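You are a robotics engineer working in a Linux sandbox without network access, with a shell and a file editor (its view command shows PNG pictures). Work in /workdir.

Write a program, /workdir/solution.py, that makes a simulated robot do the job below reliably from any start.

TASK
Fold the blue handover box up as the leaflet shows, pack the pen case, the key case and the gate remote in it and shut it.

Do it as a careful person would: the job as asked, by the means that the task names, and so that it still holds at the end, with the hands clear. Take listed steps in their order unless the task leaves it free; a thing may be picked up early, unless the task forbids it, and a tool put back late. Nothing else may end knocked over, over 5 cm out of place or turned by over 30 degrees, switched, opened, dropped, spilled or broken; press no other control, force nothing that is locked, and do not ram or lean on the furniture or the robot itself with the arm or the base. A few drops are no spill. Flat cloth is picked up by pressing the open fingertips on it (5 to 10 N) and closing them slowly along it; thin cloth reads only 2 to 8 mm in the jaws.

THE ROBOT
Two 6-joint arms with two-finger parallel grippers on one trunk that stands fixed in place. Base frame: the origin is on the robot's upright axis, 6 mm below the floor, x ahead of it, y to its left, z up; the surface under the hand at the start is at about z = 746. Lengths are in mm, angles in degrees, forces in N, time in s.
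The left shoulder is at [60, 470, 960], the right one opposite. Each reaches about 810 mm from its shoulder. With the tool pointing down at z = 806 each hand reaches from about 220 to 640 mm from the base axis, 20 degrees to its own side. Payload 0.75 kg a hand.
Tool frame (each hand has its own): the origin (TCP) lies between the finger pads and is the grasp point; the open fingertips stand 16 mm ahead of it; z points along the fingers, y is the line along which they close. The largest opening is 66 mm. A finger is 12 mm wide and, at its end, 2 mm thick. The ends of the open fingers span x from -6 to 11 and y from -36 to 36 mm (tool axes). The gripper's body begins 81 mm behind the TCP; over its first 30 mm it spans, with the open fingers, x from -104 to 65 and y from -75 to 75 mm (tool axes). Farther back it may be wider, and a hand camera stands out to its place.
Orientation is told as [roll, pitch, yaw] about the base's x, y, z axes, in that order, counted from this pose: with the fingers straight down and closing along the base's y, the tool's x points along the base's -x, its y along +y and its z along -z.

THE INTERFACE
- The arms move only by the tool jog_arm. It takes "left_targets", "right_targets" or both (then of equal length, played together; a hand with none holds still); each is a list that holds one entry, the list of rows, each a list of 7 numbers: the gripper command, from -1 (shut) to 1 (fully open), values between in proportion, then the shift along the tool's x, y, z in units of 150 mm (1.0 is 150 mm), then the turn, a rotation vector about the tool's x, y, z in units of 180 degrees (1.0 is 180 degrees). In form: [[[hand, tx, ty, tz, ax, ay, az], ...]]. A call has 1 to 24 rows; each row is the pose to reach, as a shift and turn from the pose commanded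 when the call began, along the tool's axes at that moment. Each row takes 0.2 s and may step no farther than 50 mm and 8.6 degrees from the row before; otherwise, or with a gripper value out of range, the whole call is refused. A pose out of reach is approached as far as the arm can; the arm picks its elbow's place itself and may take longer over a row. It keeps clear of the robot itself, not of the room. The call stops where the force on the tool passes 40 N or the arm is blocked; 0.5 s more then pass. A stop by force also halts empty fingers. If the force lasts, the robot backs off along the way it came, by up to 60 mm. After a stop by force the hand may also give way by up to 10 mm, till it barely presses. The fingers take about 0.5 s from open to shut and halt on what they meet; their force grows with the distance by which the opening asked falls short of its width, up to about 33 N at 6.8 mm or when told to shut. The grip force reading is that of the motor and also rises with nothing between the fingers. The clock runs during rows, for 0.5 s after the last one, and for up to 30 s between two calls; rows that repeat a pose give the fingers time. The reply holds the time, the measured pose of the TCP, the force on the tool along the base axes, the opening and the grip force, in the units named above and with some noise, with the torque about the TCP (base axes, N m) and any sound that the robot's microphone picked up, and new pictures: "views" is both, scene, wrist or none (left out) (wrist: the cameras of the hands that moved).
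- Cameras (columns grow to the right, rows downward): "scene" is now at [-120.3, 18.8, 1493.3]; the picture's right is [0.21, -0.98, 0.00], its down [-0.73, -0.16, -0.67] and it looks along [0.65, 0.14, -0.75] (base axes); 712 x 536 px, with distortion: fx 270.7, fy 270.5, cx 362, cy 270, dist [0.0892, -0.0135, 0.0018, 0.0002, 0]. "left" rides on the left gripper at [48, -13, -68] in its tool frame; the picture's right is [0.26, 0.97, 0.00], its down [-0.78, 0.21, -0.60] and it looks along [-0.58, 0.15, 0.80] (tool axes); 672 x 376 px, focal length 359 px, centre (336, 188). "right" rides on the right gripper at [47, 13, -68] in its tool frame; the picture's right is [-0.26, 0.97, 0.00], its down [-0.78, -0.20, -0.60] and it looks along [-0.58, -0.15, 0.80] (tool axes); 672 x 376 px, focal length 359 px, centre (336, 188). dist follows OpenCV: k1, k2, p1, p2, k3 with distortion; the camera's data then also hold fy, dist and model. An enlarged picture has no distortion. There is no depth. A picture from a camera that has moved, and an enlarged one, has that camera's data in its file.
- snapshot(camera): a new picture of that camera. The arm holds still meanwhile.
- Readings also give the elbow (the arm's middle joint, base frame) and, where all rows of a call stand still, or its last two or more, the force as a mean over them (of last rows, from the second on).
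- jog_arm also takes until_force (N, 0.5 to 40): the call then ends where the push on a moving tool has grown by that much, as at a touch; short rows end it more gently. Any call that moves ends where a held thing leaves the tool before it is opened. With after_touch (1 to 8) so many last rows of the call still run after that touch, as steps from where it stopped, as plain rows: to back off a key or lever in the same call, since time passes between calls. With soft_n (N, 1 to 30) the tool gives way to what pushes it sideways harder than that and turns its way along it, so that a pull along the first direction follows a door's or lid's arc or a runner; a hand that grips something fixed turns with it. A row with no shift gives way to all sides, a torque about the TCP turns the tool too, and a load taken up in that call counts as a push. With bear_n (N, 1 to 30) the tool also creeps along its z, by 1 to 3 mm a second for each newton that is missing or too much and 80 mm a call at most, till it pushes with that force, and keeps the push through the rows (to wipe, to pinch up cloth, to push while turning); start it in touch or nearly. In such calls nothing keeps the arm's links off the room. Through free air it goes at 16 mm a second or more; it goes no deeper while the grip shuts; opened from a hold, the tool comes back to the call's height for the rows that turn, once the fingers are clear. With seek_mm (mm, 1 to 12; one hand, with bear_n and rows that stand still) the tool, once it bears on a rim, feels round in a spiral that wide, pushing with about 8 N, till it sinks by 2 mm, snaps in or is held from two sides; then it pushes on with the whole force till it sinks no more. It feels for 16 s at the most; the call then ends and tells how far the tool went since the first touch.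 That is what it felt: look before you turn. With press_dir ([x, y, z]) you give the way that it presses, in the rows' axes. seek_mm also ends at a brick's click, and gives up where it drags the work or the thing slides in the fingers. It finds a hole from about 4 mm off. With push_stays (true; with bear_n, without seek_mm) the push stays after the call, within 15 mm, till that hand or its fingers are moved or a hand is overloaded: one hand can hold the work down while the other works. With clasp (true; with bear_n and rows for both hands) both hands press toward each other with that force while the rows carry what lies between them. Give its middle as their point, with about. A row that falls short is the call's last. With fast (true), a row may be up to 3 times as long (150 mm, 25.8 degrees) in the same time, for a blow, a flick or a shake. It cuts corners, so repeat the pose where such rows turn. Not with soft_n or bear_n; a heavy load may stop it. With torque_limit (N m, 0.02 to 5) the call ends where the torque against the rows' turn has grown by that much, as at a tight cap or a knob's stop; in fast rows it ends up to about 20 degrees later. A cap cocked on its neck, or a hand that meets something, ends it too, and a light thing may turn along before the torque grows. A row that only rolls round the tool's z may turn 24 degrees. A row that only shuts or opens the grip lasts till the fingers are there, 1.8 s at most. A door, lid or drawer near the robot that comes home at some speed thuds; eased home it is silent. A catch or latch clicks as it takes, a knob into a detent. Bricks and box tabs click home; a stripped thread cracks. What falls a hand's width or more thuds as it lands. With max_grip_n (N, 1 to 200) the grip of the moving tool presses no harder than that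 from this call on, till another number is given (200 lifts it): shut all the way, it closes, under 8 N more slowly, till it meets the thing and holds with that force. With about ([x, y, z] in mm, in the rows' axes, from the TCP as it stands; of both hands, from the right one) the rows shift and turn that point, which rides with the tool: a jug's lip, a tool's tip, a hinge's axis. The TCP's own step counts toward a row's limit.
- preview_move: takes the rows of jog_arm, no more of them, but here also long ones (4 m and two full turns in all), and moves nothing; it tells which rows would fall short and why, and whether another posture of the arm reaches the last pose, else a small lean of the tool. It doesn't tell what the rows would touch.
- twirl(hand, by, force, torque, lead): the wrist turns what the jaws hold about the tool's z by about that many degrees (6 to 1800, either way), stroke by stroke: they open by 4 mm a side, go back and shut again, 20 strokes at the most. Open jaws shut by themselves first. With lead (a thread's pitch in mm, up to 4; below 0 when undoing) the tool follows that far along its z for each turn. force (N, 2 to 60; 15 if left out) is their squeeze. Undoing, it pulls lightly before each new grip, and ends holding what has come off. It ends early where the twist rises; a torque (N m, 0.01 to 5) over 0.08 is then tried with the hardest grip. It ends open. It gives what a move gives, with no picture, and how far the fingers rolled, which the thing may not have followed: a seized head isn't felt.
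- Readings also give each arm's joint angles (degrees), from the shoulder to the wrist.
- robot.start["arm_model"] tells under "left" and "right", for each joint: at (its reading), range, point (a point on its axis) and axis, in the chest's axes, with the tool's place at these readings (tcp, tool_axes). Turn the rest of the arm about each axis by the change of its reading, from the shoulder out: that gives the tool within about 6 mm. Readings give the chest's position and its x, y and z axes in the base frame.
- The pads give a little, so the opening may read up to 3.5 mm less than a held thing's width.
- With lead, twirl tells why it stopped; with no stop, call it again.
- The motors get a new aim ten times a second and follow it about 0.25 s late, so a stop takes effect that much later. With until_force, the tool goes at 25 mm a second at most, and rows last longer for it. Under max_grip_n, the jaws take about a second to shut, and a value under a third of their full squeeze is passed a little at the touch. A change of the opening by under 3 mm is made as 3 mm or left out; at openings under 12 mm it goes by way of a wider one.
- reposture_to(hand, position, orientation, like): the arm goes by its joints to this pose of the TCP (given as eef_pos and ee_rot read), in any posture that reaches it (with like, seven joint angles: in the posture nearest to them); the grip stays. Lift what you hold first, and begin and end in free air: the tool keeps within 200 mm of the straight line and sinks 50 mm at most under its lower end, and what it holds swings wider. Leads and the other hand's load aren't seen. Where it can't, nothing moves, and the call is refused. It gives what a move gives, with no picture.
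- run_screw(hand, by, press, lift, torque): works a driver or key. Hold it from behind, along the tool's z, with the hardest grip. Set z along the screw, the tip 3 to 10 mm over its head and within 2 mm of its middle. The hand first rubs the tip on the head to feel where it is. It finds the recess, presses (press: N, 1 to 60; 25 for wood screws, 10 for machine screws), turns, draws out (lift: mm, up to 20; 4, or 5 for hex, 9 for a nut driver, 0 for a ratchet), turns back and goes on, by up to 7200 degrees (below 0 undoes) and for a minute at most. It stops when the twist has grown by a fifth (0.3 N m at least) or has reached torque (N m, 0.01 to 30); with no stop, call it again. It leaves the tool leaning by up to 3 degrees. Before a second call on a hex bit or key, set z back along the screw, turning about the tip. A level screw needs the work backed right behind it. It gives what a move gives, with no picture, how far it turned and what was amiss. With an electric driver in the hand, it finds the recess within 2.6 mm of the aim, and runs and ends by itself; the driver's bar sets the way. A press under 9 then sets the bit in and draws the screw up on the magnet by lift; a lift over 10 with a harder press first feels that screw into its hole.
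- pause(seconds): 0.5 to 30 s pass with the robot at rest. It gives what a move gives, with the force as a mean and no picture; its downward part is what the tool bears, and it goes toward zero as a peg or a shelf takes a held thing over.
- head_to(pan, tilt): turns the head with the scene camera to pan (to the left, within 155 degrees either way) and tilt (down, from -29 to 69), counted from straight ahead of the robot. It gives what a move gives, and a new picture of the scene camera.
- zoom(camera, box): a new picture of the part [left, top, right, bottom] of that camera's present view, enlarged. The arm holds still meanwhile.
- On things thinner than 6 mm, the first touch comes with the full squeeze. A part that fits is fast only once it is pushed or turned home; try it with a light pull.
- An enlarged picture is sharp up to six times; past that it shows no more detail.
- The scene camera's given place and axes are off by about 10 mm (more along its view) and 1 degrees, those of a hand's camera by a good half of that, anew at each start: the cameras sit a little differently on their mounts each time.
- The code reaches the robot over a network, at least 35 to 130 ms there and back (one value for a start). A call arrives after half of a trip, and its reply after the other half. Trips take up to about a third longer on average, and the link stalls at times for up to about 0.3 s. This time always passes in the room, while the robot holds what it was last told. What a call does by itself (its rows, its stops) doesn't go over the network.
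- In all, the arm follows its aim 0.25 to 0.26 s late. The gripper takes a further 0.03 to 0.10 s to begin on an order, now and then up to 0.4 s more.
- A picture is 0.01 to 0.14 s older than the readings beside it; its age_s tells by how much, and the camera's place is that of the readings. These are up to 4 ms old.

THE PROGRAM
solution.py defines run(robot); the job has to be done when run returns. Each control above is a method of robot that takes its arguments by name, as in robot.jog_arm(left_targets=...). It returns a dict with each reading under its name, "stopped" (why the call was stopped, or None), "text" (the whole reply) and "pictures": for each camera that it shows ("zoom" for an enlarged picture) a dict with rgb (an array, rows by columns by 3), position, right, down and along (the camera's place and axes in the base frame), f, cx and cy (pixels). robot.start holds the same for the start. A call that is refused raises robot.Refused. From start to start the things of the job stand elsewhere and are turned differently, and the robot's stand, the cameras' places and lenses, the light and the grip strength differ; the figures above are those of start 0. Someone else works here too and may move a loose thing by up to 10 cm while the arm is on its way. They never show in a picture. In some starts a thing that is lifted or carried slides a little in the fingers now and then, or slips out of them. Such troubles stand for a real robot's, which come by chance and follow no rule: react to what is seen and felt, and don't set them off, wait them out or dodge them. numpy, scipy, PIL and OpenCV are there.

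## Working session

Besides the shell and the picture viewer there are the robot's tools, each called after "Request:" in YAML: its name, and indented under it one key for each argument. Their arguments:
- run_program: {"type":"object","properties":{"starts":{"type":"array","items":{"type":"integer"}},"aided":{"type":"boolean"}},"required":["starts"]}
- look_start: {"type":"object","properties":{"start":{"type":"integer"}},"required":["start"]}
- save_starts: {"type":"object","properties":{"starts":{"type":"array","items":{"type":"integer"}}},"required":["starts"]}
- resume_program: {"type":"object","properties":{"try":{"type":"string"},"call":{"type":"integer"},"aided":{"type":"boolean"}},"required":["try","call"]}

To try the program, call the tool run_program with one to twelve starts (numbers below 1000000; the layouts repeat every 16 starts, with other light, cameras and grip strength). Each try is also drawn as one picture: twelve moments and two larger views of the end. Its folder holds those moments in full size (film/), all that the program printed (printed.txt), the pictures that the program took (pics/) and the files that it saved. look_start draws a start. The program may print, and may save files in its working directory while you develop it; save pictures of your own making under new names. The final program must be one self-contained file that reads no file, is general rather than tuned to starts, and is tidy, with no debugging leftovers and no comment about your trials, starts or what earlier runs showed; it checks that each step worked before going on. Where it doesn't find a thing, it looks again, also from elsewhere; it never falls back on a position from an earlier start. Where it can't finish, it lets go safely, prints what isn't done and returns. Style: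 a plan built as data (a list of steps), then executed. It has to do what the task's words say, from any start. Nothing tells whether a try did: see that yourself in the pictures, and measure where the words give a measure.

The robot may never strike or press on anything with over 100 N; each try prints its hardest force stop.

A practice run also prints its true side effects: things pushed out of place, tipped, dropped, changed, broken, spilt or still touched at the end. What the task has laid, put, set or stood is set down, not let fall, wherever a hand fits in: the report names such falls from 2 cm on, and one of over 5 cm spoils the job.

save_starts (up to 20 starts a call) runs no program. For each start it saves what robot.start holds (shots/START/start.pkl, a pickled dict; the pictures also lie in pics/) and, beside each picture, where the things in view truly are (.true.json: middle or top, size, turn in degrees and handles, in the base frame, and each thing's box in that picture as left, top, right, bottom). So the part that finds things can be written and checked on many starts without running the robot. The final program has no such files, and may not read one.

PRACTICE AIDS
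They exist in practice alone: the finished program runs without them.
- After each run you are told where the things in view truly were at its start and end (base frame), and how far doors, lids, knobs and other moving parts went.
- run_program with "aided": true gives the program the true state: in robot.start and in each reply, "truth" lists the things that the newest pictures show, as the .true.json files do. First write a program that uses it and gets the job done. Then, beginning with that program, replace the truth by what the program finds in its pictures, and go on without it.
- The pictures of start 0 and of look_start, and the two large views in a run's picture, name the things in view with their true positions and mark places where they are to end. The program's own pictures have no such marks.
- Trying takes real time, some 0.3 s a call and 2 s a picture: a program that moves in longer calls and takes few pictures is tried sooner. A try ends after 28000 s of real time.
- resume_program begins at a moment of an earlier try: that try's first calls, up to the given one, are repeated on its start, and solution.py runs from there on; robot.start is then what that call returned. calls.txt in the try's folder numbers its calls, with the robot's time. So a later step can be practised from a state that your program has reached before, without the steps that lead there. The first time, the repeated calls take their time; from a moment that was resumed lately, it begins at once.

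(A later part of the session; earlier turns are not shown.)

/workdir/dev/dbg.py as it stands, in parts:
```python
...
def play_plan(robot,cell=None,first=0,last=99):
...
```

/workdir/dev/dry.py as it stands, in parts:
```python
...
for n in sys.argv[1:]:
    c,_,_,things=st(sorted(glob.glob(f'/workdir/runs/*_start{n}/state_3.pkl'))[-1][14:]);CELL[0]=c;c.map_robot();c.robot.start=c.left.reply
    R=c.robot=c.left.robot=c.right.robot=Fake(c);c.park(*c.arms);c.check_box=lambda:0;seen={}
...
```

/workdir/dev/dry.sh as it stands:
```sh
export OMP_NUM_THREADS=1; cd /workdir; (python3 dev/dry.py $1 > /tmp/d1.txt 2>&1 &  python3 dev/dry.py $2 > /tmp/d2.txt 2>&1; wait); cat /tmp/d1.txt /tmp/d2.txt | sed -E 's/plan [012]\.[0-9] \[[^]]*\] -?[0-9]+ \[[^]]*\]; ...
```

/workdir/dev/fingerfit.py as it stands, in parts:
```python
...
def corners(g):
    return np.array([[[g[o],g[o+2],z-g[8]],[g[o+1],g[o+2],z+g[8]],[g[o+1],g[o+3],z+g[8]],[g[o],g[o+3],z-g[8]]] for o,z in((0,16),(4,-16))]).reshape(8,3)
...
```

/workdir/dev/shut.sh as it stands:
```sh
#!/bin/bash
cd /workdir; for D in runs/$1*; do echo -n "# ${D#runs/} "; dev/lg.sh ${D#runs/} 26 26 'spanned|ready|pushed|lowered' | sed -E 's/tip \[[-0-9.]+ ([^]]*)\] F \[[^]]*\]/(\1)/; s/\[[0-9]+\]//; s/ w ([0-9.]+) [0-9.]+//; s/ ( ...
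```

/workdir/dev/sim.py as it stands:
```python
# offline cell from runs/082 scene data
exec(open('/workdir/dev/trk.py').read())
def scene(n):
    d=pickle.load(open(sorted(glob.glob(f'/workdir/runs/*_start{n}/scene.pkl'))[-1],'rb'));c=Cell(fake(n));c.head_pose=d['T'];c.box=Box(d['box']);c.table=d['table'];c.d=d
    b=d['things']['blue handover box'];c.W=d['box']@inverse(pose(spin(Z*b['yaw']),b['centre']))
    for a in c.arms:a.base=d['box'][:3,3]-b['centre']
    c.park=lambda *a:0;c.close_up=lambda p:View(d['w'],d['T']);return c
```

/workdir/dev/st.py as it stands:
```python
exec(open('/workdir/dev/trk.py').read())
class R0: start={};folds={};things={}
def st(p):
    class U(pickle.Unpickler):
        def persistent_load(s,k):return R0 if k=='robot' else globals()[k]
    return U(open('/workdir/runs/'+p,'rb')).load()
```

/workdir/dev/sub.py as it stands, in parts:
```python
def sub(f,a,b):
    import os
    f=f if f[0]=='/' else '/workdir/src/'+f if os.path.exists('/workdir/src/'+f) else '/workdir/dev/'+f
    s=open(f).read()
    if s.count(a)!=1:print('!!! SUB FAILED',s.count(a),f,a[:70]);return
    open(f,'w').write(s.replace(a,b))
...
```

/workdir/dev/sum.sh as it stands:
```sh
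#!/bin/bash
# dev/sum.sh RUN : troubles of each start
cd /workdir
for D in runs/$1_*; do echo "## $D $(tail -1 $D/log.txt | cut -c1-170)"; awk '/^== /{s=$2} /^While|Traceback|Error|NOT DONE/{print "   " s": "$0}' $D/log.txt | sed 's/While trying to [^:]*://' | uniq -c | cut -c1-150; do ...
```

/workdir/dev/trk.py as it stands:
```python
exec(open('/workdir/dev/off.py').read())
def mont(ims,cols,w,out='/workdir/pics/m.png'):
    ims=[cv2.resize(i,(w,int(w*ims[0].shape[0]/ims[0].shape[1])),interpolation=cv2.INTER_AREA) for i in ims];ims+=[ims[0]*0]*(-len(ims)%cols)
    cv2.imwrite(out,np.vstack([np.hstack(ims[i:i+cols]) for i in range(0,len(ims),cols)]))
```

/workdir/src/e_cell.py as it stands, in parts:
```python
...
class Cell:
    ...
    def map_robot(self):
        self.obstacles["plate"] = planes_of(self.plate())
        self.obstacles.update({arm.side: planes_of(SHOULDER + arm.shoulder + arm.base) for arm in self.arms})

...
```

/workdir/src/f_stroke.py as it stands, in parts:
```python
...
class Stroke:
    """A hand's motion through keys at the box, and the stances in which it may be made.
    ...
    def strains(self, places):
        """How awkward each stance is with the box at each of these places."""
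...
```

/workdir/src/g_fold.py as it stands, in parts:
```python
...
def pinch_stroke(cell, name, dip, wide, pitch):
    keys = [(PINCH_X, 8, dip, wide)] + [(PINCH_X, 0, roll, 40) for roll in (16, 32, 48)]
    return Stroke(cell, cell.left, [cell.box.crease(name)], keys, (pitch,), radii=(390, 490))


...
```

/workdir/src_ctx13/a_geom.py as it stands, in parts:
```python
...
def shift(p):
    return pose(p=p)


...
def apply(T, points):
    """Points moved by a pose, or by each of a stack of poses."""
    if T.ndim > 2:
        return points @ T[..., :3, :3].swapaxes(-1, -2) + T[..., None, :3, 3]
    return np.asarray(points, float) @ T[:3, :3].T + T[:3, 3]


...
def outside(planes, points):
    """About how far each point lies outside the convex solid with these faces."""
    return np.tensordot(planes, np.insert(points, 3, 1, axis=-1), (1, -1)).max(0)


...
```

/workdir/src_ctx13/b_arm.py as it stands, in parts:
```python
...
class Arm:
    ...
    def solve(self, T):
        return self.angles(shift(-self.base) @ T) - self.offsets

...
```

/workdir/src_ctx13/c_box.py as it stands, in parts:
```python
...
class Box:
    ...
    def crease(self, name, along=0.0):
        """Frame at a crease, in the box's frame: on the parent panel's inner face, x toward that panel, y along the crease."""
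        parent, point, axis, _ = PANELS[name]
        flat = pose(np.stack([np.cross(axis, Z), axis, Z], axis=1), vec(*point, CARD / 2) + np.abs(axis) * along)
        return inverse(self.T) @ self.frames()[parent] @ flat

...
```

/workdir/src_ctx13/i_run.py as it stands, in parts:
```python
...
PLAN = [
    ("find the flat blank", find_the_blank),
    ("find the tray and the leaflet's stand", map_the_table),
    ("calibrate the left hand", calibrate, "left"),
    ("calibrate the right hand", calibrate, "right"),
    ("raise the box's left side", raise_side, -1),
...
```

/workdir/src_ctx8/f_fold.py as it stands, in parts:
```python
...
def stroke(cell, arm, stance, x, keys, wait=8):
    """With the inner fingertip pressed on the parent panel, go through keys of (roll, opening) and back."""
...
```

```bash
cd /workdir && sed -i "s/CELL\[0\]=c;c.map_robot();/CELL[0]=c;c.map_robot();c.sides=[('side',-1),('side',1)];/" dev/dry.py; timeout 575 bash dev/dry.sh "15 9 3 0" "1 6 8 5"
```

```text
##### 15 [365. 248.] -17 tray [ 414. -101.]
5 raise_side 1s plan 3.1 [335. 203.] -17 [0.0, 2.5]; stroke left 0 -1 0 2.5; TROUBLE the left hand cannot get at the box; stroke left 0 -1 0 2.5
23 nip_wing 1s stroke left 126.0 -1 0 1.4
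25 pack 3s plan 3.7 [380. 113.] 33 [0.0, 3.3]; transfer -27 -1 2.8 right 11
calls 412 clock 1206
##### 9 [386. 170.] 14 tray [ 388. -194.]
calls 417 clock 1209
##### 3 [361. 154.] 26 tray [ 375. -201.]
calls 398 clock 1179
##### 0 [459. 181.] -7 tray [ 466. -174.]
11 turn_ear_in 2s stroke left 0 1 0 1.3
29 shut_lid 1s ROOM right -2 tray 15 shut_lid; ROOM right -2 tray 0 swing_lid_shut
calls 396 clock 1174
##### 1 [517. 209.] -28 tray [324. -82.]
5 raise_side 1s plan 3.9 [502. 224.] -28 [0.0, 3.7]; stroke left 0 -1 0 3.7; stroke left 8 -1 0 3.9; stroke left 0 -1 0 3.7; stroke left 0 -1 0 3.7
11 turn_ear_in 3s stroke left 0 1 0 1.4; stroke left 0 1 0 1.9
15 bend_top 3s plan 3.6 [487. 104.] 22 [0.0, 0.0, 2.4]; stroke right -25 1 0 2.4
16 lock_front 2s stroke right -40 1 0.65 1.7
25 pack 2s transfer -14 -1 5.3 left 20
26 pack 1s transfer 0 1 0.0 left 0
27 pack 1s transfer 0 -1 1.9 left 11
calls 427 clock 1228
##### 6 [448. 215.] 17 tray [405. -97.]
15 bend_top 3s plan 4.5 [403. 170.] 37 [0.2, 0.4, 2.9]; stroke right -33 1 0 2.9
16 lock_front 3s plan 4.2 [388. 155.] 17 [0.3, 0.0, 1.0]; stroke right -40 1 1 1.0
19 raise_back 1s stroke right -48 1 0 1.7
23 nip_wing 1s plan 5.8 [433. 155.] 47 [4.4, 0.3]
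24 fold_flap 1s plan 3.1 [433. 125.] 27 [0.4, 0.0]
25 pack 2s transfer -27 -1 5.0 left 11
26 pack 1s transfer -14 1 0.4 left 0
27 pack 1s transfer -27 -1 2.8 left 11
calls 399 clock 1173
##### 8 [453. 254.] -169 tray [ 536. -169.]
5 raise_side 0s stroke left 8 1 0 1.0; 
14 raise_front 3s plan 3.2 [423. 224.] 11 [0.0, 0.0]
25 pack 2s plan 3.6 [423.  59.] 51 [0.0, 2.9]; transfer 27 1 2.9 right 11
calls 396 clock 1171
##### 5 [400. 270.] 8 tray [342. -99.]
25 pack 1s transfer -27 -1 2.8 left 11
26 pack 1s transfer -14 1 0.4 left 0
27 pack 1s transfer -27 -1 1.6 left 0
calls 393 clock 1157
```

```bash
cd /workdir && cat > /tmp/b.py <<'E'
exec(open('/workdir/dev/st.py').read())
for st_,s,mv in((15,1,(0,0,0)),(15,1,(-30,-45,0)),(1,-1,(-15,15,0))):
  c=st(f'092_start{st_}/state_3.pkl')[0];c.map_robot();c.box.T=shift(mv)@c.box.T
  for p in(0,8,-8):
    S=pinch_stroke(c,('side',s),-2.5,64,p)
    print(st_,mv,p,S.strains(c.box.T[None])[0],[{k:round(outside(v,apply(c.box.T,S.corners[w])).min()) for k,v in c.obstacles.items() if outside(v,apply(c.box.T,S.corners[w])).min()<20} for w in(0,1)],c.left.solve(c.box.T@S.poses[1,[1,-1]]).round().tolist())
E
python3 /tmp/b.py
```

```text
15 (0, 0, 0) 0 [125.8  20.9] [{}, {}] [[-35.0, 44.0, 81.0, -1.0, 55.0, 67.0], [-44.0, 32.0, 126.0, 138.0, 28.0, -78.0]]
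15 (0, 0, 0) 8 [216.9 212.7] [{}, {}] [[-32.0, 43.0, 84.0, -11.0, 52.0, 75.0], [-40.0, 32.0, 128.0, 162.0, 27.0, -96.0]]
15 (0, 0, 0) -8 [111.2   0. ] [{}, {}] [[-37.0, 45.0, 79.0, 7.0, 59.0, 60.0], [-48.0, 34.0, 123.0, 117.0, 31.0, -62.0]]
15 (-30, -45, 0) 0 [104.5   2.5] [{}, {}] [[-41.0, 44.0, 80.0, -1.0, 55.0, 61.0], [-54.0, 33.0, 123.0, 123.0, 29.0, -70.0]]
15 (-30, -45, 0) 8 [169.7  62.5] [{}, {}] [[-38.0, 43.0, 83.0, -11.0, 51.0, 69.0], [-50.0, 32.0, 126.0, 146.0, 27.0, -88.0]]
15 (-30, -45, 0) -8 [110.3   0. ] [{}, {}] [[-43.0, 46.0, 77.0, 7.0, 60.0, 54.0], [-57.0, 35.0, 119.0, 104.0, 34.0, -56.0]]
1 (-15, 15, 0) 0 [3.8 3.7] [{}, {}] [[-28.0, 27.0, 117.0, -0.0, 34.0, -96.0], [-28.0, 63.0, 57.0, -1.0, 109.0, -95.0]]
1 (-15, 15, 0) 8 [3.9 3.9] [{}, {}] [[-32.0, 28.0, 116.0, 14.0, 35.0, -112.0], [-31.0, 63.0, 56.0, 5.0, 109.0, -95.0]]
1 (-15, 15, 0) -8 [3.7 3.6] [{}, {}] [[-24.0, 28.0, 116.0, -15.0, 35.0, -80.0], [-25.0, 63.0, 57.0, -7.0, 108.0, -96.0]]
```

```bash
cd /workdir && bash dev/ed.sh <<'E'
sub('g_fold.py','''    return Stroke(cell, cell.left, [cell.box.crease(name)], keys, (pitch,), radii=(390, 490))
''','''    stroke = Stroke(cell, cell.left, [cell.box.crease(name)], keys, (pitch, *{0, 8, -8} - {pitch}), radii=(390, 490))
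    stroke.bias *= 25
    return stroke
''')
E
bash dev/mk.sh <<'E'
@experiment
def run(robot): play_plan(robot)
E
timeout 575 bash dev/dry.sh "15 7 14" "10 4 12"
```

```text
##### 15 [365. 248.] -17 tray [ 414. -101.]
5 raise_side 1s plan 3.1 [335. 203.] -17 [0.0, 2.5]; stroke left 0 -1 0 2.5; stroke left 0 -1 0 7.5; stroke left 0 -1 0 2.5; stroke left 0 -1 0 2.5
23 nip_wing 1s stroke left 126.0 -1 0 1.4
25 pack 3s plan 3.7 [380. 113.] 33 [0.0, 3.3]; transfer -27 -1 2.8 right 11
calls 413 clock 1206
##### 7 [405.  28.] 1 tray [ 397. -315.]
calls 436 clock 1264
##### 14 [411.   9.] -38 tray [ 327. -368.]
calls 418 clock 1214
##### 10 [416. 190.] 50 tray [ 527. -136.]
25 pack 3s plan 16.6 [431.  40.] 20 [0.0, 16.2]; transfer -14 1 16.2 right 20
calls 376 clock 1117
##### 4 [438.  76.] -2 tray [ 382. -262.]
10 turn_ear_in 2s stroke left 0 -1 0 1.1
25 pack 1s transfer 27 1 2.6 right -11
calls 410 clock 1181
##### 12 [333.  87.] 25 tray [ 529. -267.]
25 pack 2s transfer 27 1 4.1 right -11
calls 408 clock 1194
```

Request:
run_program:
  starts: [15,9,4,1,7,8,26,14,22,29,19,28]
  aided: true

```text
start 15: the program ran to its end; ended at 2422 s after 1051 calls; force stops 0; side effects: keybox goods was pushed out of place; picture: runs/096_start15/film.png
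truly, at the start (base frame, mm): blue handover box middle [354.0, 232.0, 742.0], turned -18.0 degrees; pen case middle [461.0, -88.0, 756.0], turned -63.0 degrees; blue handover box inside top [355.0, 233.0, 744.0], turned -18.0 degrees; key case middle [335.0, -120.0, 756.0], turned -60.0 degrees; gate remote middle [412.0, -133.0, 755.0], turned -72.0 degrees; blue handover box right back ear middle [500.0, 294.0, 742.0], turned to 0.0 degrees (shut 90.0, open 0.0); blue handover box back wall middle [386.0, 331.0, 742.0], turned to -0.0 degrees (shut 90.0, open 0.0); blue handover box right lid wing middle [522.0, 396.0, 742.0], turned to 0.0 degrees (shut 90.0, open 0.0); blue handover box lid middle [417.0, 426.0, 742.0], turned to 0.0 degrees (shut 90.0, open 0.0); blue handover box right side middle [468.0, 195.0, 742.0], turned to 0.0 degrees (shut 90.0, open 0.0); handover box leaflet middle [684.0, 362.0, 873.0], turned -71.0 degrees; blue handover box left back ear middle [272.0, 367.0, 742.0], turned to 0.0 degrees (shut 90.0, open 0.0); blue handover box lid flap middle [446.0, 517.0, 742.0], turned to 0.0 degrees (shut 90.0, open 0.0); blue handover box left lid wing middle [314.0, 462.0, 742.0], turned to 0.0 degrees (shut 90.0, open 0.0); blue handover box left side middle [240.0, 268.0, 742.0], turned to 0.0 degrees (shut 90.0, open 0.0); blue handover box right front ear middle [436.0, 95.0, 742.0], turned to -0.0 degrees (shut 90.0, open 0.0)
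truly, at the end (base frame, mm): blue handover box middle [364.0, 77.0, 742.0], turned 12.0 degrees; pen case middle [363.0, 108.0, 754.0], turned -166.0 degrees; blue handover box inside top [364.0, 79.0, 744.0], turned 12.0 degrees; gate remote middle [414.0, 62.0, 753.0], turned -167.0 degrees
truly, parts that move: blue handover box right back ear turns from 90 (shut) to 0 (open) degrees: 0 at the start, -23.8 to 140.4 on the way, 89.5 at the end; blue handover box back wall turns from 90 (shut) to 0 (open) degrees: -0 at the start, -0.3 to 90.5 on the way, 87.7 at the end; blue handover box right lid wing turns from 90 (shut) to 0 (open) degrees: 0 at the start, -1.1 to 145.3 on the way, 88.7 at the end; blue handover box lid turns from 90 (shut) to 0 (open) degrees: 0 at the start, -1.7 to 94.9 on the way, 94.9 at the end; blue handover box right side turns from 90 (shut) to 0 (open) degrees: 0 at the start, 0 to 146.2 on the way, 89.7 at the end; blue handover box left back ear turns from 90 (shut) to 0 (open) degrees: 0 at the start, -20.2 to 142.2 on the way, 89.5 at the end; blue handover box lid flap turns from 90 (shut) to 0 (open) degrees: 0 at the start, -17.1 to 106.7 on the way, 84.8 at the end; blue handover box left lid wing turns from 90 (shut) to 0 (open) degrees: 0 at the start, 0 to 159.7 on the way, 88.8 at the end

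start 9: the program ran to its end; ended at 1941 s after 869 calls; force stops 0; side effects: none; picture: runs/096_start9/film.png
truly, at the start (base frame, mm): blue handover box middle [368.0, 189.0, 741.0], turned 13.0 degrees; pen case middle [431.0, -178.0, 754.0], turned -95.0 degrees; blue handover box inside top [368.0, 190.0, 742.0], turned 13.0 degrees; key case middle [306.0, -138.0, 754.0], turned -92.0 degrees; gate remote middle [365.0, -191.0, 753.0], turned -104.0 degrees; handover goods tray middle [367.0, -171.0, 744.0], turned -97.0 degrees; blue handover box inner wall middle [405.0, 31.0, 741.0], turned to -0.0 degrees (shut 90.0, open 0.0); blue handover box wall top middle [399.0, 59.0, 741.0], turned to -0.0 degrees (shut 90.0, open 0.0); blue handover box left front ear middle [276.0, 59.0, 741.0], turned to -0.0 degrees (shut 90.0, open 0.0); blue handover box left side middle [252.0, 161.0, 741.0], turned to 0.0 degrees (shut 90.0, open 0.0); blue handover box front wall middle [392.0, 87.0, 741.0], turned to -0.0 degrees (shut 90.0, open 0.0); blue handover box back wall middle [344.0, 291.0, 741.0], turned to -0.0 degrees (shut 90.0, open 0.0); blue handover box left back ear middle [228.0, 262.0, 741.0], turned to 0.0 degrees (shut 90.0, open 0.0); blue handover box right side middle [484.0, 216.0, 741.0], turned to 0.0 degrees (shut 90.0, open 0.0); blue handover box right front ear middle [509.0, 114.0, 741.0], turned to -0.0 degrees (shut 90.0, open 0.0); blue handover box right back ear middle [460.0, 318.0, 741.0], turned to 0.0 degrees (shut 90.0, open 0.0)
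truly, at the end (base frame, mm): blue handover box middle [429.0, 56.0, 741.0], turned 20.0 degrees; blue handover box inside top [428.0, 57.0, 742.0], turned 20.0 degrees; key case middle [399.0, 21.0, 752.0], turned -160.0 degrees; gate remote middle [478.0, 46.0, 751.0], turned -161.0 degrees
truly, parts that move: blue handover box inner wall turns from 90 (shut) to 0 (open) degrees: -0 at the start, -0 to 105.4 on the way, 87.7 at the end; blue handover box wall top turns from 90 (shut) to 0 (open) degrees: -0 at the start, -0 to 96.6 on the way, 91.5 at the end; blue handover box left front ear turns from 90 (shut) to 0 (open) degrees: -0 at the start, -18.6 to 133.9 on the way, 89.6 at the end; blue handover box left side turns from 90 (shut) to 0 (open) degrees: 0 at the start, 0 to 144.4 on the way, 89.7 at the end; blue handover box front wall turns from 90 (shut) to 0 (open) degrees: -0 at the start, -0.1 to 90.4 on the way, 89.4 at the end; blue handover box back wall turns from 90 (shut) to 0 (open) degrees: -0 at the start, -1.7 to 90.5 on the way, 87.7 at the end; blue handover box left back ear turns from 90 (shut) to 0 (open) degrees: 0 at the start, -18.9 to 143.8 on the way, 89.5 at the end; blue handover box right side turns from 90 (shut) to 0 (open) degrees: 0 at the start, 0 to 144.7 on the way, 89.7 at the end

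start 4: the program ran to its end; ended at 2737 s after 1156 calls; force stops 0; side effects: none; picture: runs/096_start4/film.png
truly, at the start (base frame, mm): blue handover box middle [433.0, 88.0, 749.0], turned -2.0 degrees; pen case middle [443.0, -246.0, 762.0], turned -86.0 degrees; blue handover box inside top [433.0, 89.0, 750.0], turned -2.0 degrees; key case middle [314.0, -226.0, 762.0], turned -83.0 degrees; gate remote middle [380.0, -268.0, 761.0], turned -95.0 degrees; handover goods tray middle [379.0, -248.0, 752.0], turned -88.0 degrees; blue handover box left side middle [313.0, 91.0, 749.0], turned to 0.0 degrees (shut 90.0, open 0.0); blue handover box left front ear middle [310.0, -14.0, 749.0], turned to -0.0 degrees (shut 90.0, open 0.0); blue handover box left back ear middle [316.0, 195.0, 749.0], turned to 0.0 degrees (shut 90.0, open 0.0); blue handover box front wall middle [430.0, -17.0, 749.0], turned to -0.0 degrees (shut 90.0, open 0.0); blue handover box wall top middle [429.0, -46.0, 749.0], turned to -0.0 degrees (shut 90.0, open 0.0); blue handover box back wall middle [436.0, 192.0, 749.0], turned to -0.0 degrees (shut 90.0, open 0.0); blue handover box inner wall middle [428.0, -74.0, 749.0], turned to -0.0 degrees (shut 90.0, open 0.0); blue handover box left lid wing middle [330.0, 298.0, 749.0], turned to 0.0 degrees (shut 90.0, open 0.0); blue handover box lid middle [439.0, 292.0, 749.0], turned to 0.0 degrees (shut 90.0, open 0.0); blue handover box right side middle [552.0, 84.0, 749.0], turned to 0.0 degrees (shut 90.0, open 0.0)
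truly, at the end (base frame, mm): blue handover box middle [430.0, 51.0, 749.0], turned 19.0 degrees; blue handover box inside top [429.0, 53.0, 750.0], turned 19.0 degrees; key case middle [405.0, 16.0, 760.0], turned -161.0 degrees; gate remote middle [483.0, 41.0, 759.0], turned -162.0 degrees; handover goods tray middle [379.0, -248.0, 752.0], turned -88.0 degrees
truly, parts that move: blue handover box left side turns from 90 (shut) to 0 (open) degrees: 0 at the start, 0 to 144.4 on the way, 89.7 at the end; blue handover box left front ear turns from 90 (shut) to 0 (open) degrees: -0 at the start, -18.6 to 142.1 on the way, 89.6 at the end; blue handover box left back ear turns from 90 (shut) to 0 (open) degrees: 0 at the start, -18.9 to 138.8 on the way, 89.5 at the end; blue handover box front wall turns from 90 (shut) to 0 (open) degrees: -0 at the start, -0 to 90.4 on the way, 89.5 at the end; blue handover box wall top turns from 90 (shut) to 0 (open) degrees: -0 at the start, -0 to 85.8 on the way, 85.8 at the end; blue handover box back wall turns from 90 (shut) to 0 (open) degrees: -0 at the start, -4.1 to 90.5 on the way, 87.7 at the end; blue handover box inner wall turns from 90 (shut) to 0 (open) degrees: -0 at the start, -0 to 107.8 on the way, 93.4 at the end; blue handover box left lid wing turns from 90 (shut) to 0 (open) degrees: 0 at the start, -2.2 to 148.7 on the way, 90.6 at the end

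start 1: the program ran to its end; ended at 922 s after 464 calls; force stops 1, the hardest at 44 N; side effects: none; picture: runs/096_start1/film.png
truly, at the start (base frame, mm): blue handover box middle [512.0, 216.0, 733.0], turned -27.0 degrees; pen case middle [372.0, -117.0, 746.0], turned -130.0 degrees; blue handover box inside top [513.0, 217.0, 734.0], turned -27.0 degrees; key case middle [294.0, -12.0, 746.0], turned -127.0 degrees; gate remote middle [311.0, -88.0, 745.0], turned -139.0 degrees; blue handover box left front ear middle [357.0, 177.0, 733.0], turned to -0.0 degrees (shut 90.0, open 0.0); handover goods tray middle [325.0, -74.0, 736.0], turned -132.0 degrees; blue handover box left side middle [406.0, 271.0, 733.0], turned to 0.0 degrees (shut 90.0, open 0.0); blue handover box front wall middle [464.0, 122.0, 733.0], turned to -0.0 degrees (shut 90.0, open 0.0); blue handover box wall top middle [450.0, 97.0, 733.0], turned to -0.0 degrees (shut 90.0, open 0.0); blue handover box inner wall middle [437.0, 72.0, 733.0], turned to -0.0 degrees (shut 90.0, open 0.0); blue handover box left back ear middle [454.0, 363.0, 733.0], turned to 0.0 degrees (shut 90.0, open 0.0); blue handover box back wall middle [560.0, 309.0, 733.0], turned to -0.0 degrees (shut 90.0, open 0.0); blue handover box right front ear middle [570.0, 67.0, 733.0], turned to -0.0 degrees (shut 90.0, open 0.0); blue handover box right side middle [618.0, 160.0, 733.0], turned to 0.0 degrees (shut 90.0, open 0.0); blue handover box left lid wing middle [511.0, 450.0, 733.0], turned to 0.0 degrees (shut 90.0, open 0.0)
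truly, at the end (base frame, mm): blue handover box middle [378.0, 383.0, 42.0], turned 154.0 degrees; pen case middle [372.0, -117.0, 746.0], turned -130.0 degrees
truly, parts that move: blue handover box left front ear turns from 90 (shut) to 0 (open) degrees: -0 at the start, -19.3 to 147.2 on the way, 87.3 at the end; blue handover box left side turns from 90 (shut) to 0 (open) degrees: 0 at the start, 0 to 144.7 on the way, 86.4 at the end; blue handover box front wall turns from 90 (shut) to 0 (open) degrees: -0 at the start, -5 to 0.4 on the way, -5 at the end; blue handover box wall top turns from 90 (shut) to 0 (open) degrees: -0 at the start, -0 to -0 on the way, 0 at the end; blue handover box inner wall turns from 90 (shut) to 0 (open) degrees: -0 at the start, -0 to -0 on the way, 0 at the end; blue handover box left back ear turns from 90 (shut) to 0 (open) degrees: 0 at the start, -19.6 to 143 on the way, 84.6 at the end; blue handover box back wall turns from 90 (shut) to 0 (open) degrees: -0 at the start, -1.4 to 0.4 on the way, -1.2 at the end; blue handover box right front ear turns from 90 (shut) to 0 (open) degrees: -0 at the start, -16 to 88 on the way, 50.6 at the end

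start 7: the program ran to its end; ended at 2179 s after 951 calls; force stops 2, the hardest at 43 N; side effects: none; picture: runs/096_start7/film.png
truly, at the start (base frame, mm): blue handover box middle [399.0, 16.0, 740.0], turned 0.0 degrees; pen case middle [455.0, -321.0, 754.0], turned -85.0 degrees; blue handover box inside top [399.0, 17.0, 742.0], turned 0.0 degrees; key case middle [326.0, -301.0, 754.0], turned -82.0 degrees; gate remote middle [392.0, -343.0, 753.0], turned -94.0 degrees; blue handover box left side middle [279.0, 15.0, 740.0], turned to 0.0 degrees (shut 90.0, open 0.0); blue handover box front wall middle [400.0, -89.0, 740.0], turned to -0.0 degrees (shut 90.0, open 0.0); blue handover box left front ear middle [280.0, -90.0, 740.0], turned to -0.0 degrees (shut 90.0, open 0.0); blue handover box wall top middle [400.0, -118.0, 740.0], turned to -0.0 degrees (shut 90.0, open 0.0); handover goods tray middle [391.0, -323.0, 744.0], turned -87.0 degrees; blue handover box back wall middle [398.0, 120.0, 740.0], turned to -0.0 degrees (shut 90.0, open 0.0); blue handover box left back ear middle [278.0, 119.0, 740.0], turned to 0.0 degrees (shut 90.0, open 0.0); blue handover box inner wall middle [400.0, -147.0, 740.0], turned to -0.0 degrees (shut 90.0, open 0.0); blue handover box right side middle [518.0, 17.0, 740.0], turned to 0.0 degrees (shut 90.0, open 0.0); blue handover box right front ear middle [519.0, -88.0, 740.0], turned to -0.0 degrees (shut 90.0, open 0.0); blue handover box right back ear middle [517.0, 121.0, 740.0], turned to 0.0 degrees (shut 90.0, open 0.0)
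truly, at the end (base frame, mm): blue handover box middle [426.0, 65.0, 740.0], turned 17.0 degrees; blue handover box inside top [426.0, 66.0, 742.0], turned 17.0 degrees; key case middle [395.0, 31.0, 752.0], turned -163.0 degrees; handover goods tray middle [391.0, -323.0, 744.0], turned -87.0 degrees
truly, parts that move: blue handover box left side turns from 90 (shut) to 0 (open) degrees: 0 at the start, 0 to 145.5 on the way, 89.7 at the end; blue handover box front wall turns from 90 (shut) to 0 (open) degrees: -0 at the start, -0 to 90.3 on the way, 89.5 at the end; blue handover box left front ear turns from 90 (shut) to 0 (open) degrees: -0 at the start, -21.3 to 145.2 on the way, 89.6 at the end; blue handover box wall top turns from 90 (shut) to 0 (open) degrees: -0 at the start, -0 to 96.7 on the way, 93.7 at the end; blue handover box back wall turns from 90 (shut) to 0 (open) degrees: -0 at the start, -1.9 to 90.5 on the way, 87.7 at the end; blue handover box left back ear turns from 90 (shut) to 0 (open) degrees: 0 at the start, -21.6 to 144.7 on the way, 89.5 at the end; blue handover box inner wall turns from 90 (shut) to 0 (open) degrees: -0 at the start, -0 to 103.8 on the way, 85.4 at the end; blue handover box right side turns from 90 (shut) to 0 (open) degrees: 0 at the start, 0 to 145.3 on the way, 89.7 at the end

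start 8: the program ran to its end; ended at 1190 s after 539 calls; force stops 0; side effects: none; picture: runs/096_start8/film.png
truly, at the start (base frame, mm): blue handover box middle [443.0, 264.0, 745.0], turned -169.0 degrees; pen case middle [592.0, -143.0, 759.0], turned -79.0 degrees; blue handover box inside top [443.0, 263.0, 747.0], turned -169.0 degrees; key case middle [461.0, -139.0, 759.0], turned -76.0 degrees; gate remote middle [532.0, -173.0, 758.0], turned -88.0 degrees; blue handover box right back ear middle [345.0, 139.0, 745.0], turned to 0.0 degrees (shut 90.0, open 0.0); blue handover box right side middle [325.0, 242.0, 745.0], turned to 0.0 degrees (shut 90.0, open 0.0); blue handover box back wall middle [463.0, 162.0, 745.0], turned to -0.0 degrees (shut 90.0, open 0.0); blue handover box right lid wing middle [375.0, 40.0, 745.0], turned to 0.0 degrees (shut 90.0, open 0.0); blue handover box lid middle [481.0, 64.0, 745.0], turned to 0.0 degrees (shut 90.0, open 0.0); blue handover box lid flap middle [499.0, -29.0, 745.0], turned to 0.0 degrees (shut 90.0, open 0.0); blue handover box right front ear middle [306.0, 345.0, 745.0], turned to -0.0 degrees (shut 90.0, open 0.0); blue handover box front wall middle [423.0, 367.0, 745.0], turned to -0.0 degrees (shut 90.0, open 0.0); blue handover box left back ear middle [580.0, 185.0, 745.0], turned to 0.0 degrees (shut 90.0, open 0.0); handover goods tray middle [528.0, -153.0, 749.0], turned -81.0 degrees; blue handover box left side middle [560.0, 287.0, 745.0], turned to 0.0 degrees (shut 90.0, open 0.0)
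truly, at the end (base frame, mm): blue handover box middle [408.0, 91.0, 745.0], turned -4.0 degrees; pen case middle [592.0, -143.0, 759.0], turned -79.0 degrees; blue handover box inside top [409.0, 92.0, 747.0], turned -4.0 degrees; key case middle [461.0, -139.0, 759.0], turned -76.0 degrees; gate remote middle [532.0, -173.0, 758.0], turned -88.0 degrees; blue handover box lid flap middle [430.0, 389.0, 745.0], turned to 0.0 degrees (shut 90.0, open 0.0); blue handover box left lid wing middle [315.0, 306.0, 745.0], turned to 0.2 degrees (shut 90.0, open 0.0); blue handover box lid middle [423.0, 294.0, 745.0], turned to -0.0 degrees (shut 90.0, open 0.0)
truly, parts that move: blue handover box right back ear turns from 90 (shut) to 0 (open) degrees: 0 at the start, -18.2 to 141.2 on the way, 83.4 at the end; blue handover box right side turns from 90 (shut) to 0 (open) degrees: 0 at the start, 0 to 144.2 on the way, 89.5 at the end; blue handover box back wall turns from 90 (shut) to 0 (open) degrees: -0 at the start, -0.5 to 0.6 on the way, -0 at the end; blue handover box right lid wing turns from 90 (shut) to 0 (open) degrees: 0 at the start, 0 to 0.4 on the way, 0.4 at the end; blue handover box lid turns from 90 (shut) to 0 (open) degrees: 0 at the start, -0.1 to 0.2 on the way, -0 at the end; blue handover box lid flap turns from 90 (shut) to 0 (open) degrees: 0 at the start, 0 to 0 on the way, 0 at the end; blue handover box right front ear turns from 90 (shut) to 0 (open) degrees: -0 at the start, -18 to 140.1 on the way, 89.6 at the end; blue handover box front wall turns from 90 (shut) to 0 (open) degrees: -0 at the start, -0.1 to 90.1 on the way, 89.5 at the end

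start 26: the program ran to its end; ended at 2165 s after 933 calls; force stops 2, the hardest at 40 N; side effects: none; picture: runs/096_start26/film.png
truly, at the start (base frame, mm): blue handover box middle [404.0, 202.0, 746.0], turned 51.0 degrees; pen case middle [583.0, -99.0, 760.0], turned -70.0 degrees; blue handover box inside top [402.0, 203.0, 748.0], turned 51.0 degrees; key case middle [454.0, -114.0, 760.0], turned -67.0 degrees; gate remote middle [529.0, -137.0, 759.0], turned -79.0 degrees; blue handover box back wall middle [322.0, 268.0, 746.0], turned to -0.0 degrees (shut 90.0, open 0.0); blue handover box left back ear middle [248.0, 175.0, 746.0], turned to 0.0 degrees (shut 90.0, open 0.0); blue handover box left side middle [328.0, 109.0, 746.0], turned to 0.0 degrees (shut 90.0, open 0.0); blue handover box right back ear middle [398.0, 360.0, 746.0], turned to 0.0 degrees (shut 90.0, open 0.0); blue handover box right side middle [479.0, 295.0, 746.0], turned to -0.0 degrees (shut 90.0, open 0.0); blue handover box lid middle [245.0, 330.0, 746.0], turned to -0.0 degrees (shut 90.0, open 0.0); blue handover box front wall middle [485.0, 136.0, 746.0], turned to -0.0 degrees (shut 90.0, open 0.0); handover goods tray middle [522.0, -118.0, 750.0], turned -72.0 degrees; blue handover box left front ear middle [410.0, 43.0, 746.0], turned to -0.0 degrees (shut 90.0, open 0.0); blue handover box left lid wing middle [174.0, 248.0, 746.0], turned to 0.0 degrees (shut 90.0, open 0.0); blue handover box right lid wing middle [311.0, 417.0, 746.0], turned to 0.0 degrees (shut 90.0, open 0.0)
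truly, at the end (base frame, mm): blue handover box middle [414.0, 45.0, 746.0], turned 18.0 degrees; pen case middle [403.0, 73.0, 758.0], turned 19.0 degrees; key case middle [384.0, 8.0, 758.0], turned -163.0 degrees; gate remote middle [462.0, 36.0, 757.0], turned -162.0 degrees
truly, parts that move: blue handover box back wall turns from 90 (shut) to 0 (open) degrees: -0 at the start, -0.2 to 90.5 on the way, 87.7 at the end; blue handover box left back ear turns from 90 (shut) to 0 (open) degrees: 0 at the start, -20.9 to 145.9 on the way, 89.5 at the end; blue handover box left side turns from 90 (shut) to 0 (open) degrees: 0 at the start, 0 to 145.2 on the way, 89.7 at the end; blue handover box right back ear turns from 90 (shut) to 0 (open) degrees: 0 at the start, -21.8 to 147.5 on the way, 89.5 at the end; blue handover box right side turns from 90 (shut) to 0 (open) degrees: -0 at the start, -0 to 145.5 on the way, 89.7 at the end; blue handover box lid turns from 90 (shut) to 0 (open) degrees: -0 at the start, -2.1 to 94.9 on the way, 94.9 at the end; blue handover box front wall turns from 90 (shut) to 0 (open) degrees: -0 at the start, -0 to 90.2 on the way, 89.4 at the end; blue handover box left front ear turns from 90 (shut) to 0 (open) degrees: -0 at the start, -20.6 to 135.6 on the way, 89.6 at the end

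start 14: the program ran to its end; ended at 2189 s after 919 calls; force stops 0; side effects: none; picture: runs/096_start14/film.png
truly, at the start (base frame, mm): blue handover box middle [413.0, 20.0, 748.0], turned -37.0 degrees; pen case middle [399.0, -366.0, 762.0], turned -100.0 degrees; blue handover box inside top [414.0, 22.0, 750.0], turned -37.0 degrees; key case middle [278.0, -316.0, 762.0], turned -97.0 degrees; gate remote middle [332.0, -373.0, 761.0], turned -109.0 degrees; handover goods tray middle [336.0, -353.0, 752.0], turned -102.0 degrees; blue handover box left front ear middle [255.0, 8.0, 748.0], turned to -0.0 degrees (shut 90.0, open 0.0); blue handover box left side middle [317.0, 92.0, 748.0], turned to 0.0 degrees (shut 90.0, open 0.0); blue handover box front wall middle [350.0, -63.0, 748.0], turned to -0.0 degrees (shut 90.0, open 0.0); blue handover box wall top middle [333.0, -87.0, 748.0], turned to -0.0 degrees (shut 90.0, open 0.0); blue handover box inner wall middle [316.0, -109.0, 748.0], turned to 0.0 degrees (shut 90.0, open 0.0); blue handover box left back ear middle [380.0, 176.0, 748.0], turned to 0.0 degrees (shut 90.0, open 0.0); blue handover box back wall middle [476.0, 104.0, 748.0], turned to -0.0 degrees (shut 90.0, open 0.0); blue handover box right front ear middle [446.0, -135.0, 748.0], turned to -0.0 degrees (shut 90.0, open 0.0); blue handover box right side middle [509.0, -51.0, 748.0], turned to 0.0 degrees (shut 90.0, open 0.0); blue handover box left lid wing middle [450.0, 252.0, 748.0], turned to 0.0 degrees (shut 90.0, open 0.0)
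truly, at the end (base frame, mm): blue handover box middle [445.0, 43.0, 748.0], turned 26.0 degrees; blue handover box inside top [444.0, 45.0, 750.0], turned 26.0 degrees; key case middle [419.0, 3.0, 760.0], turned 25.0 degrees; handover goods tray middle [336.0, -353.0, 752.0], turned -102.0 degrees
truly, parts that move: blue handover box left front ear turns from 90 (shut) to 0 (open) degrees: -0 at the start, -18.9 to 144.5 on the way, 89.6 at the end; blue handover box left side turns from 90 (shut) to 0 (open) degrees: 0 at the start, 0 to 144.5 on the way, 89.7 at the end; blue handover box front wall turns from 90 (shut) to 0 (open) degrees: -0 at the start, -0.1 to 90.4 on the way, 89.4 at the end; blue handover box wall top turns from 90 (shut) to 0 (open) degrees: -0 at the start, -0 to 97.2 on the way, 90.7 at the end; blue handover box inner wall turns from 90 (shut) to 0 (open) degrees: 0 at the start, 0 to 105.7 on the way, 88.5 at the end; blue handover box left back ear turns from 90 (shut) to 0 (open) degrees: 0 at the start, -19.2 to 139.8 on the way, 89.5 at the end; blue handover box back wall turns from 90 (shut) to 0 (open) degrees: -0 at the start, -1.3 to 90.5 on the way, 88 at the end; blue handover box right front ear turns from 90 (shut) to 0 (open) degrees: -0 at the start, -18.9 to 138.9 on the way, 89.6 at the end

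start 22: the program ran to its end; ended at 2338 s after 1022 calls; force stops 0; side effects: none; picture: runs/096_start22/film.png
truly, at the start (base frame, mm): blue handover box middle [400.0, 77.0, 748.0], turned 18.0 degrees; pen case middle [425.0, -229.0, 761.0], turned -84.0 degrees; blue handover box inside top [399.0, 78.0, 749.0], turned 18.0 degrees; key case middle [295.0, -212.0, 761.0], turned -81.0 degrees; gate remote middle [362.0, -253.0, 760.0], turned -93.0 degrees; handover goods tray middle [361.0, -233.0, 751.0], turned -86.0 degrees; blue handover box left front ear middle [318.0, -59.0, 748.0], turned to -0.0 degrees (shut 90.0, open 0.0); blue handover box inner wall middle [449.0, -78.0, 748.0], turned to -0.0 degrees (shut 90.0, open 0.0); blue handover box back wall middle [368.0, 177.0, 748.0], turned to -0.0 degrees (shut 90.0, open 0.0); blue handover box left side middle [286.0, 41.0, 748.0], turned to 0.0 degrees (shut 90.0, open 0.0); blue handover box wall top middle [440.0, -51.0, 748.0], turned to -0.0 degrees (shut 90.0, open 0.0); blue handover box left back ear middle [254.0, 140.0, 748.0], turned to 0.0 degrees (shut 90.0, open 0.0); blue handover box front wall middle [432.0, -23.0, 748.0], turned to -0.0 degrees (shut 90.0, open 0.0); blue handover box right side middle [514.0, 113.0, 748.0], turned to 0.0 degrees (shut 90.0, open 0.0); blue handover box lid middle [338.0, 272.0, 748.0], turned to 0.0 degrees (shut 90.0, open 0.0); blue handover box right back ear middle [482.0, 212.0, 748.0], turned to 0.0 degrees (shut 90.0, open 0.0)
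truly, at the end (base frame, mm): blue handover box middle [456.0, 53.0, 748.0], turned 27.0 degrees; blue handover box inside top [455.0, 54.0, 749.0], turned 27.0 degrees; key case middle [433.0, 12.0, 759.0], turned -153.0 degrees; gate remote middle [506.0, 51.0, 758.0], turned -152.0 degrees; handover goods tray middle [361.0, -233.0, 751.0], turned -86.0 degrees
truly, parts that move: blue handover box left front ear turns from 90 (shut) to 0 (open) degrees: -0 at the start, -17.9 to 144.7 on the way, 89.6 at the end; blue handover box inner wall turns from 90 (shut) to 0 (open) degrees: -0 at the start, -0 to 107 on the way, 88.5 at the end; blue handover box back wall turns from 90 (shut) to 0 (open) degrees: -0 at the start, -3 to 90.5 on the way, 88.7 at the end; blue handover box left side turns from 90 (shut) to 0 (open) degrees: 0 at the start, 0 to 144.2 on the way, 89.6 at the end; blue handover box wall top turns from 90 (shut) to 0 (open) degrees: -0 at the start, -0 to 96.3 on the way, 90.7 at the end; blue handover box left back ear turns from 90 (shut) to 0 (open) degrees: 0 at the start, -18.1 to 147 on the way, 89.5 at the end; blue handover box front wall turns from 90 (shut) to 0 (open) degrees: -0 at the start, -0.1 to 90.4 on the way, 89.4 at the end; blue handover box right side turns from 90 (shut) to 0 (open) degrees: 0 at the start, 0 to 144.3 on the way, 89.6 at the end

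start 29: the program ran to its end; ended at 2233 s after 997 calls; force stops 1, the hardest at 40 N; side effects: none; picture: runs/096_start29/film.png
truly, at the start (base frame, mm): blue handover box middle [387.0, 195.0, 735.0], turned -12.0 degrees; pen case middle [330.0, -173.0, 749.0], turned 79.0 degrees; blue handover box inside top [387.0, 196.0, 737.0], turned -12.0 degrees; key case middle [450.0, -225.0, 749.0], turned 82.0 degrees; gate remote middle [397.0, -167.0, 748.0], turned 70.0 degrees; blue handover box front wall middle [365.0, 92.0, 735.0], turned to -0.0 degrees (shut 90.0, open 0.0); blue handover box wall top middle [360.0, 64.0, 735.0], turned to -0.0 degrees (shut 90.0, open 0.0); blue handover box left front ear middle [248.0, 116.0, 735.0], turned to -0.0 degrees (shut 90.0, open 0.0); blue handover box inner wall middle [354.0, 36.0, 735.0], turned to -0.0 degrees (shut 90.0, open 0.0); blue handover box left side middle [269.0, 219.0, 735.0], turned to -0.0 degrees (shut 90.0, open 0.0); handover goods tray middle [393.0, -187.0, 739.0], turned 77.0 degrees; blue handover box right front ear middle [483.0, 68.0, 735.0], turned to -0.0 degrees (shut 90.0, open 0.0); blue handover box right side middle [504.0, 170.0, 735.0], turned to 0.0 degrees (shut 90.0, open 0.0); blue handover box back wall middle [408.0, 297.0, 735.0], turned to -0.0 degrees (shut 90.0, open 0.0); blue handover box left back ear middle [291.0, 321.0, 735.0], turned to 0.0 degrees (shut 90.0, open 0.0); blue handover box right back ear middle [525.0, 273.0, 735.0], turned to 0.0 degrees (shut 90.0, open 0.0)
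truly, at the end (base frame, mm): blue handover box middle [411.0, 16.0, 735.0], turned -5.0 degrees; pen case middle [408.0, 47.0, 747.0], turned -4.0 degrees
truly, parts that move: blue handover box front wall turns from 90 (shut) to 0 (open) degrees: -0 at the start, -0 to 90.4 on the way, 89.4 at the end; blue handover box wall top turns from 90 (shut) to 0 (open) degrees: -0 at the start, -0 to 97 on the way, 90 at the end; blue handover box left front ear turns from 90 (shut) to 0 (open) degrees: -0 at the start, -18.2 to 143.7 on the way, 89.6 at the end; blue handover box inner wall turns from 90 (shut) to 0 (open) degrees: -0 at the start, -0 to 103.6 on the way, 89.2 at the end; blue handover box left side turns from 90 (shut) to 0 (open) degrees: -0 at the start, -0 to 144.3 on the way, 89.7 at the end; blue handover box right front ear turns from 90 (shut) to 0 (open) degrees: -0 at the start, -17.4 to 143.1 on the way, 89.6 at the end; blue handover box right side turns from 90 (shut) to 0 (open) degrees: 0 at the start, 0 to 143.9 on the way, 89.7 at the end; blue handover box back wall turns from 90 (shut) to 0 (open) degrees: -0 at the start, -0.1 to 90.5 on the way, 87.7 at the end

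start 19: the program ran to its end; ended at 2057 s after 930 calls; force stops 0; side effects: none; picture: runs/096_start19/film.png
truly, at the start (base frame, mm): blue handover box middle [360.0, 173.0, 747.0], turned 26.0 degrees; pen case middle [445.0, -178.0, 761.0], turned -88.0 degrees; blue handover box inside top [359.0, 174.0, 749.0], turned 26.0 degrees; key case middle [316.0, -154.0, 761.0], turned -85.0 degrees; gate remote middle [381.0, -198.0, 760.0], turned -97.0 degrees; handover goods tray middle [381.0, -178.0, 751.0], turned -90.0 degrees; blue handover box left side middle [253.0, 119.0, 747.0], turned to 0.0 degrees (shut 90.0, open 0.0); blue handover box left front ear middle [300.0, 25.0, 747.0], turned to -0.0 degrees (shut 90.0, open 0.0); blue handover box left back ear middle [207.0, 213.0, 747.0], turned to 0.0 degrees (shut 90.0, open 0.0); blue handover box inner wall middle [432.0, 27.0, 747.0], turned to -0.0 degrees (shut 90.0, open 0.0); blue handover box wall top middle [420.0, 53.0, 747.0], turned to -0.0 degrees (shut 90.0, open 0.0); blue handover box front wall middle [407.0, 79.0, 747.0], turned to -0.0 degrees (shut 90.0, open 0.0); blue handover box back wall middle [314.0, 266.0, 747.0], turned to -0.0 degrees (shut 90.0, open 0.0); blue handover box left lid wing middle [170.0, 310.0, 747.0], turned to 0.0 degrees (shut 90.0, open 0.0); blue handover box lid middle [269.0, 356.0, 747.0], turned to -0.0 degrees (shut 90.0, open 0.0); blue handover box right side middle [467.0, 226.0, 747.0], turned to -0.0 degrees (shut 90.0, open 0.0)
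truly, at the end (base frame, mm): blue handover box middle [390.0, 67.0, 747.0], turned 21.0 degrees; pen case middle [445.0, -178.0, 761.0], turned -88.0 degrees; blue handover box inside top [390.0, 69.0, 749.0], turned 21.0 degrees; key case middle [316.0, -154.0, 761.0], turned -85.0 degrees; gate remote middle [381.0, -198.0, 760.0], turned -97.0 degrees; blue handover box lid flap middle [284.0, 338.0, 759.0], turned to -3.3 degrees (shut 90.0, open 0.0); blue handover box right lid wing middle [402.0, 287.0, 787.0], turned to 85.7 degrees (shut 90.0, open 0.0); blue handover box lid middle [319.0, 250.0, 768.0], turned to -37.5 degrees (shut 90.0, open 0.0); blue handover box left lid wing middle [234.0, 222.0, 787.0], turned to 90.5 degrees (shut 90.0, open 0.0)
truly, parts that move: blue handover box left side turns from 90 (shut) to 0 (open) degrees: 0 at the start, 0 to 145.8 on the way, 89.1 at the end; blue handover box left front ear turns from 90 (shut) to 0 (open) degrees: -0 at the start, -22.1 to 141.9 on the way, 89.6 at the end; blue handover box left back ear turns from 90 (shut) to 0 (open) degrees: 0 at the start, -22.4 to 145.5 on the way, 86.5 at the end; blue handover box inner wall turns from 90 (shut) to 0 (open) degrees: -0 at the start, -0 to 103.9 on the way, 93 at the end; blue handover box wall top turns from 90 (shut) to 0 (open) degrees: -0 at the start, -0 to 95.5 on the way, 86.1 at the end; blue handover box front wall turns from 90 (shut) to 0 (open) degrees: -0 at the start, -0 to 90.5 on the way, 89.4 at the end; blue handover box back wall turns from 90 (shut) to 0 (open) degrees: -0 at the start, -0.3 to 79.9 on the way, 32.5 at the end; blue handover box left lid wing turns from 90 (shut) to 0 (open) degrees: 0 at the start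, -4 to 154.6 on the way, 90.5 at the end

start 28: the program ran to its end; ended at 2846 s after 1240 calls; force stops 0; side effects: none; picture: runs/096_start28/film.png
truly, at the start (base frame, mm): blue handover box middle [351.0, 93.0, 744.0], turned 25.0 degrees; pen case middle [484.0, -251.0, 758.0], turned 86.0 degrees; blue handover box inside top [350.0, 95.0, 746.0], turned 25.0 degrees; key case middle [609.0, -288.0, 758.0], turned 89.0 degrees; gate remote middle [550.0, -237.0, 757.0], turned 77.0 degrees; blue handover box front wall middle [395.0, -2.0, 744.0], turned to -0.0 degrees (shut 90.0, open 0.0); blue handover box left side middle [242.0, 43.0, 744.0], turned to -0.0 degrees (shut 90.0, open 0.0); blue handover box back wall middle [308.0, 189.0, 744.0], turned to -0.0 degrees (shut 90.0, open 0.0); blue handover box wall top middle [407.0, -28.0, 744.0], turned to -0.0 degrees (shut 90.0, open 0.0); blue handover box right side middle [460.0, 143.0, 744.0], turned to -0.0 degrees (shut 90.0, open 0.0); blue handover box left front ear middle [286.0, -52.0, 744.0], turned to -0.0 degrees (shut 90.0, open 0.0); blue handover box left back ear middle [199.0, 138.0, 744.0], turned to 0.0 degrees (shut 90.0, open 0.0); blue handover box inner wall middle [418.0, -54.0, 744.0], turned to -0.0 degrees (shut 90.0, open 0.0); blue handover box right front ear middle [503.0, 47.0, 744.0], turned to -0.0 degrees (shut 90.0, open 0.0); blue handover box right back ear middle [417.0, 238.0, 744.0], turned to 0.0 degrees (shut 90.0, open 0.0); handover goods tray middle [548.0, -257.0, 748.0], turned 84.0 degrees
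truly, at the end (base frame, mm): blue handover box middle [394.0, 19.0, 744.0], turned 21.0 degrees; pen case middle [387.0, 47.0, 756.0], turned 21.0 degrees; blue handover box inside top [393.0, 21.0, 746.0], turned 21.0 degrees; key case middle [368.0, -18.0, 756.0], turned 20.0 degrees; gate remote middle [447.0, 13.0, 755.0], turned 22.0 degrees
truly, parts that move: blue handover box front wall turns from 90 (shut) to 0 (open) degrees: -0 at the start, -0.1 to 90.4 on the way, 89.5 at the end; blue handover box left side turns from 90 (shut) to 0 (open) degrees: -0 at the start, -0 to 146.3 on the way, 89.7 at the end; blue handover box back wall turns from 90 (shut) to 0 (open) degrees: -0 at the start, -0.3 to 90.5 on the way, 87.7 at the end; blue handover box wall top turns from 90 (shut) to 0 (open) degrees: -0 at the start, -0 to 95.4 on the way, 93.1 at the end; blue handover box right side turns from 90 (shut) to 0 (open) degrees: -0 at the start, -0 to 145.6 on the way, 89.7 at the end; blue handover box left front ear turns from 90 (shut) to 0 (open) degrees: -0 at the start, -23.4 to 134.7 on the way, 89.6 at the end; blue handover box left back ear turns from 90 (shut) to 0 (open) degrees: 0 at the start, -23.8 to 146.4 on the way, 89.5 at the end; blue handover box inner wall turns from 90 (shut) to 0 (open) degrees: -0 at the start, -0 to 106.5 on the way, 86 at the end
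```

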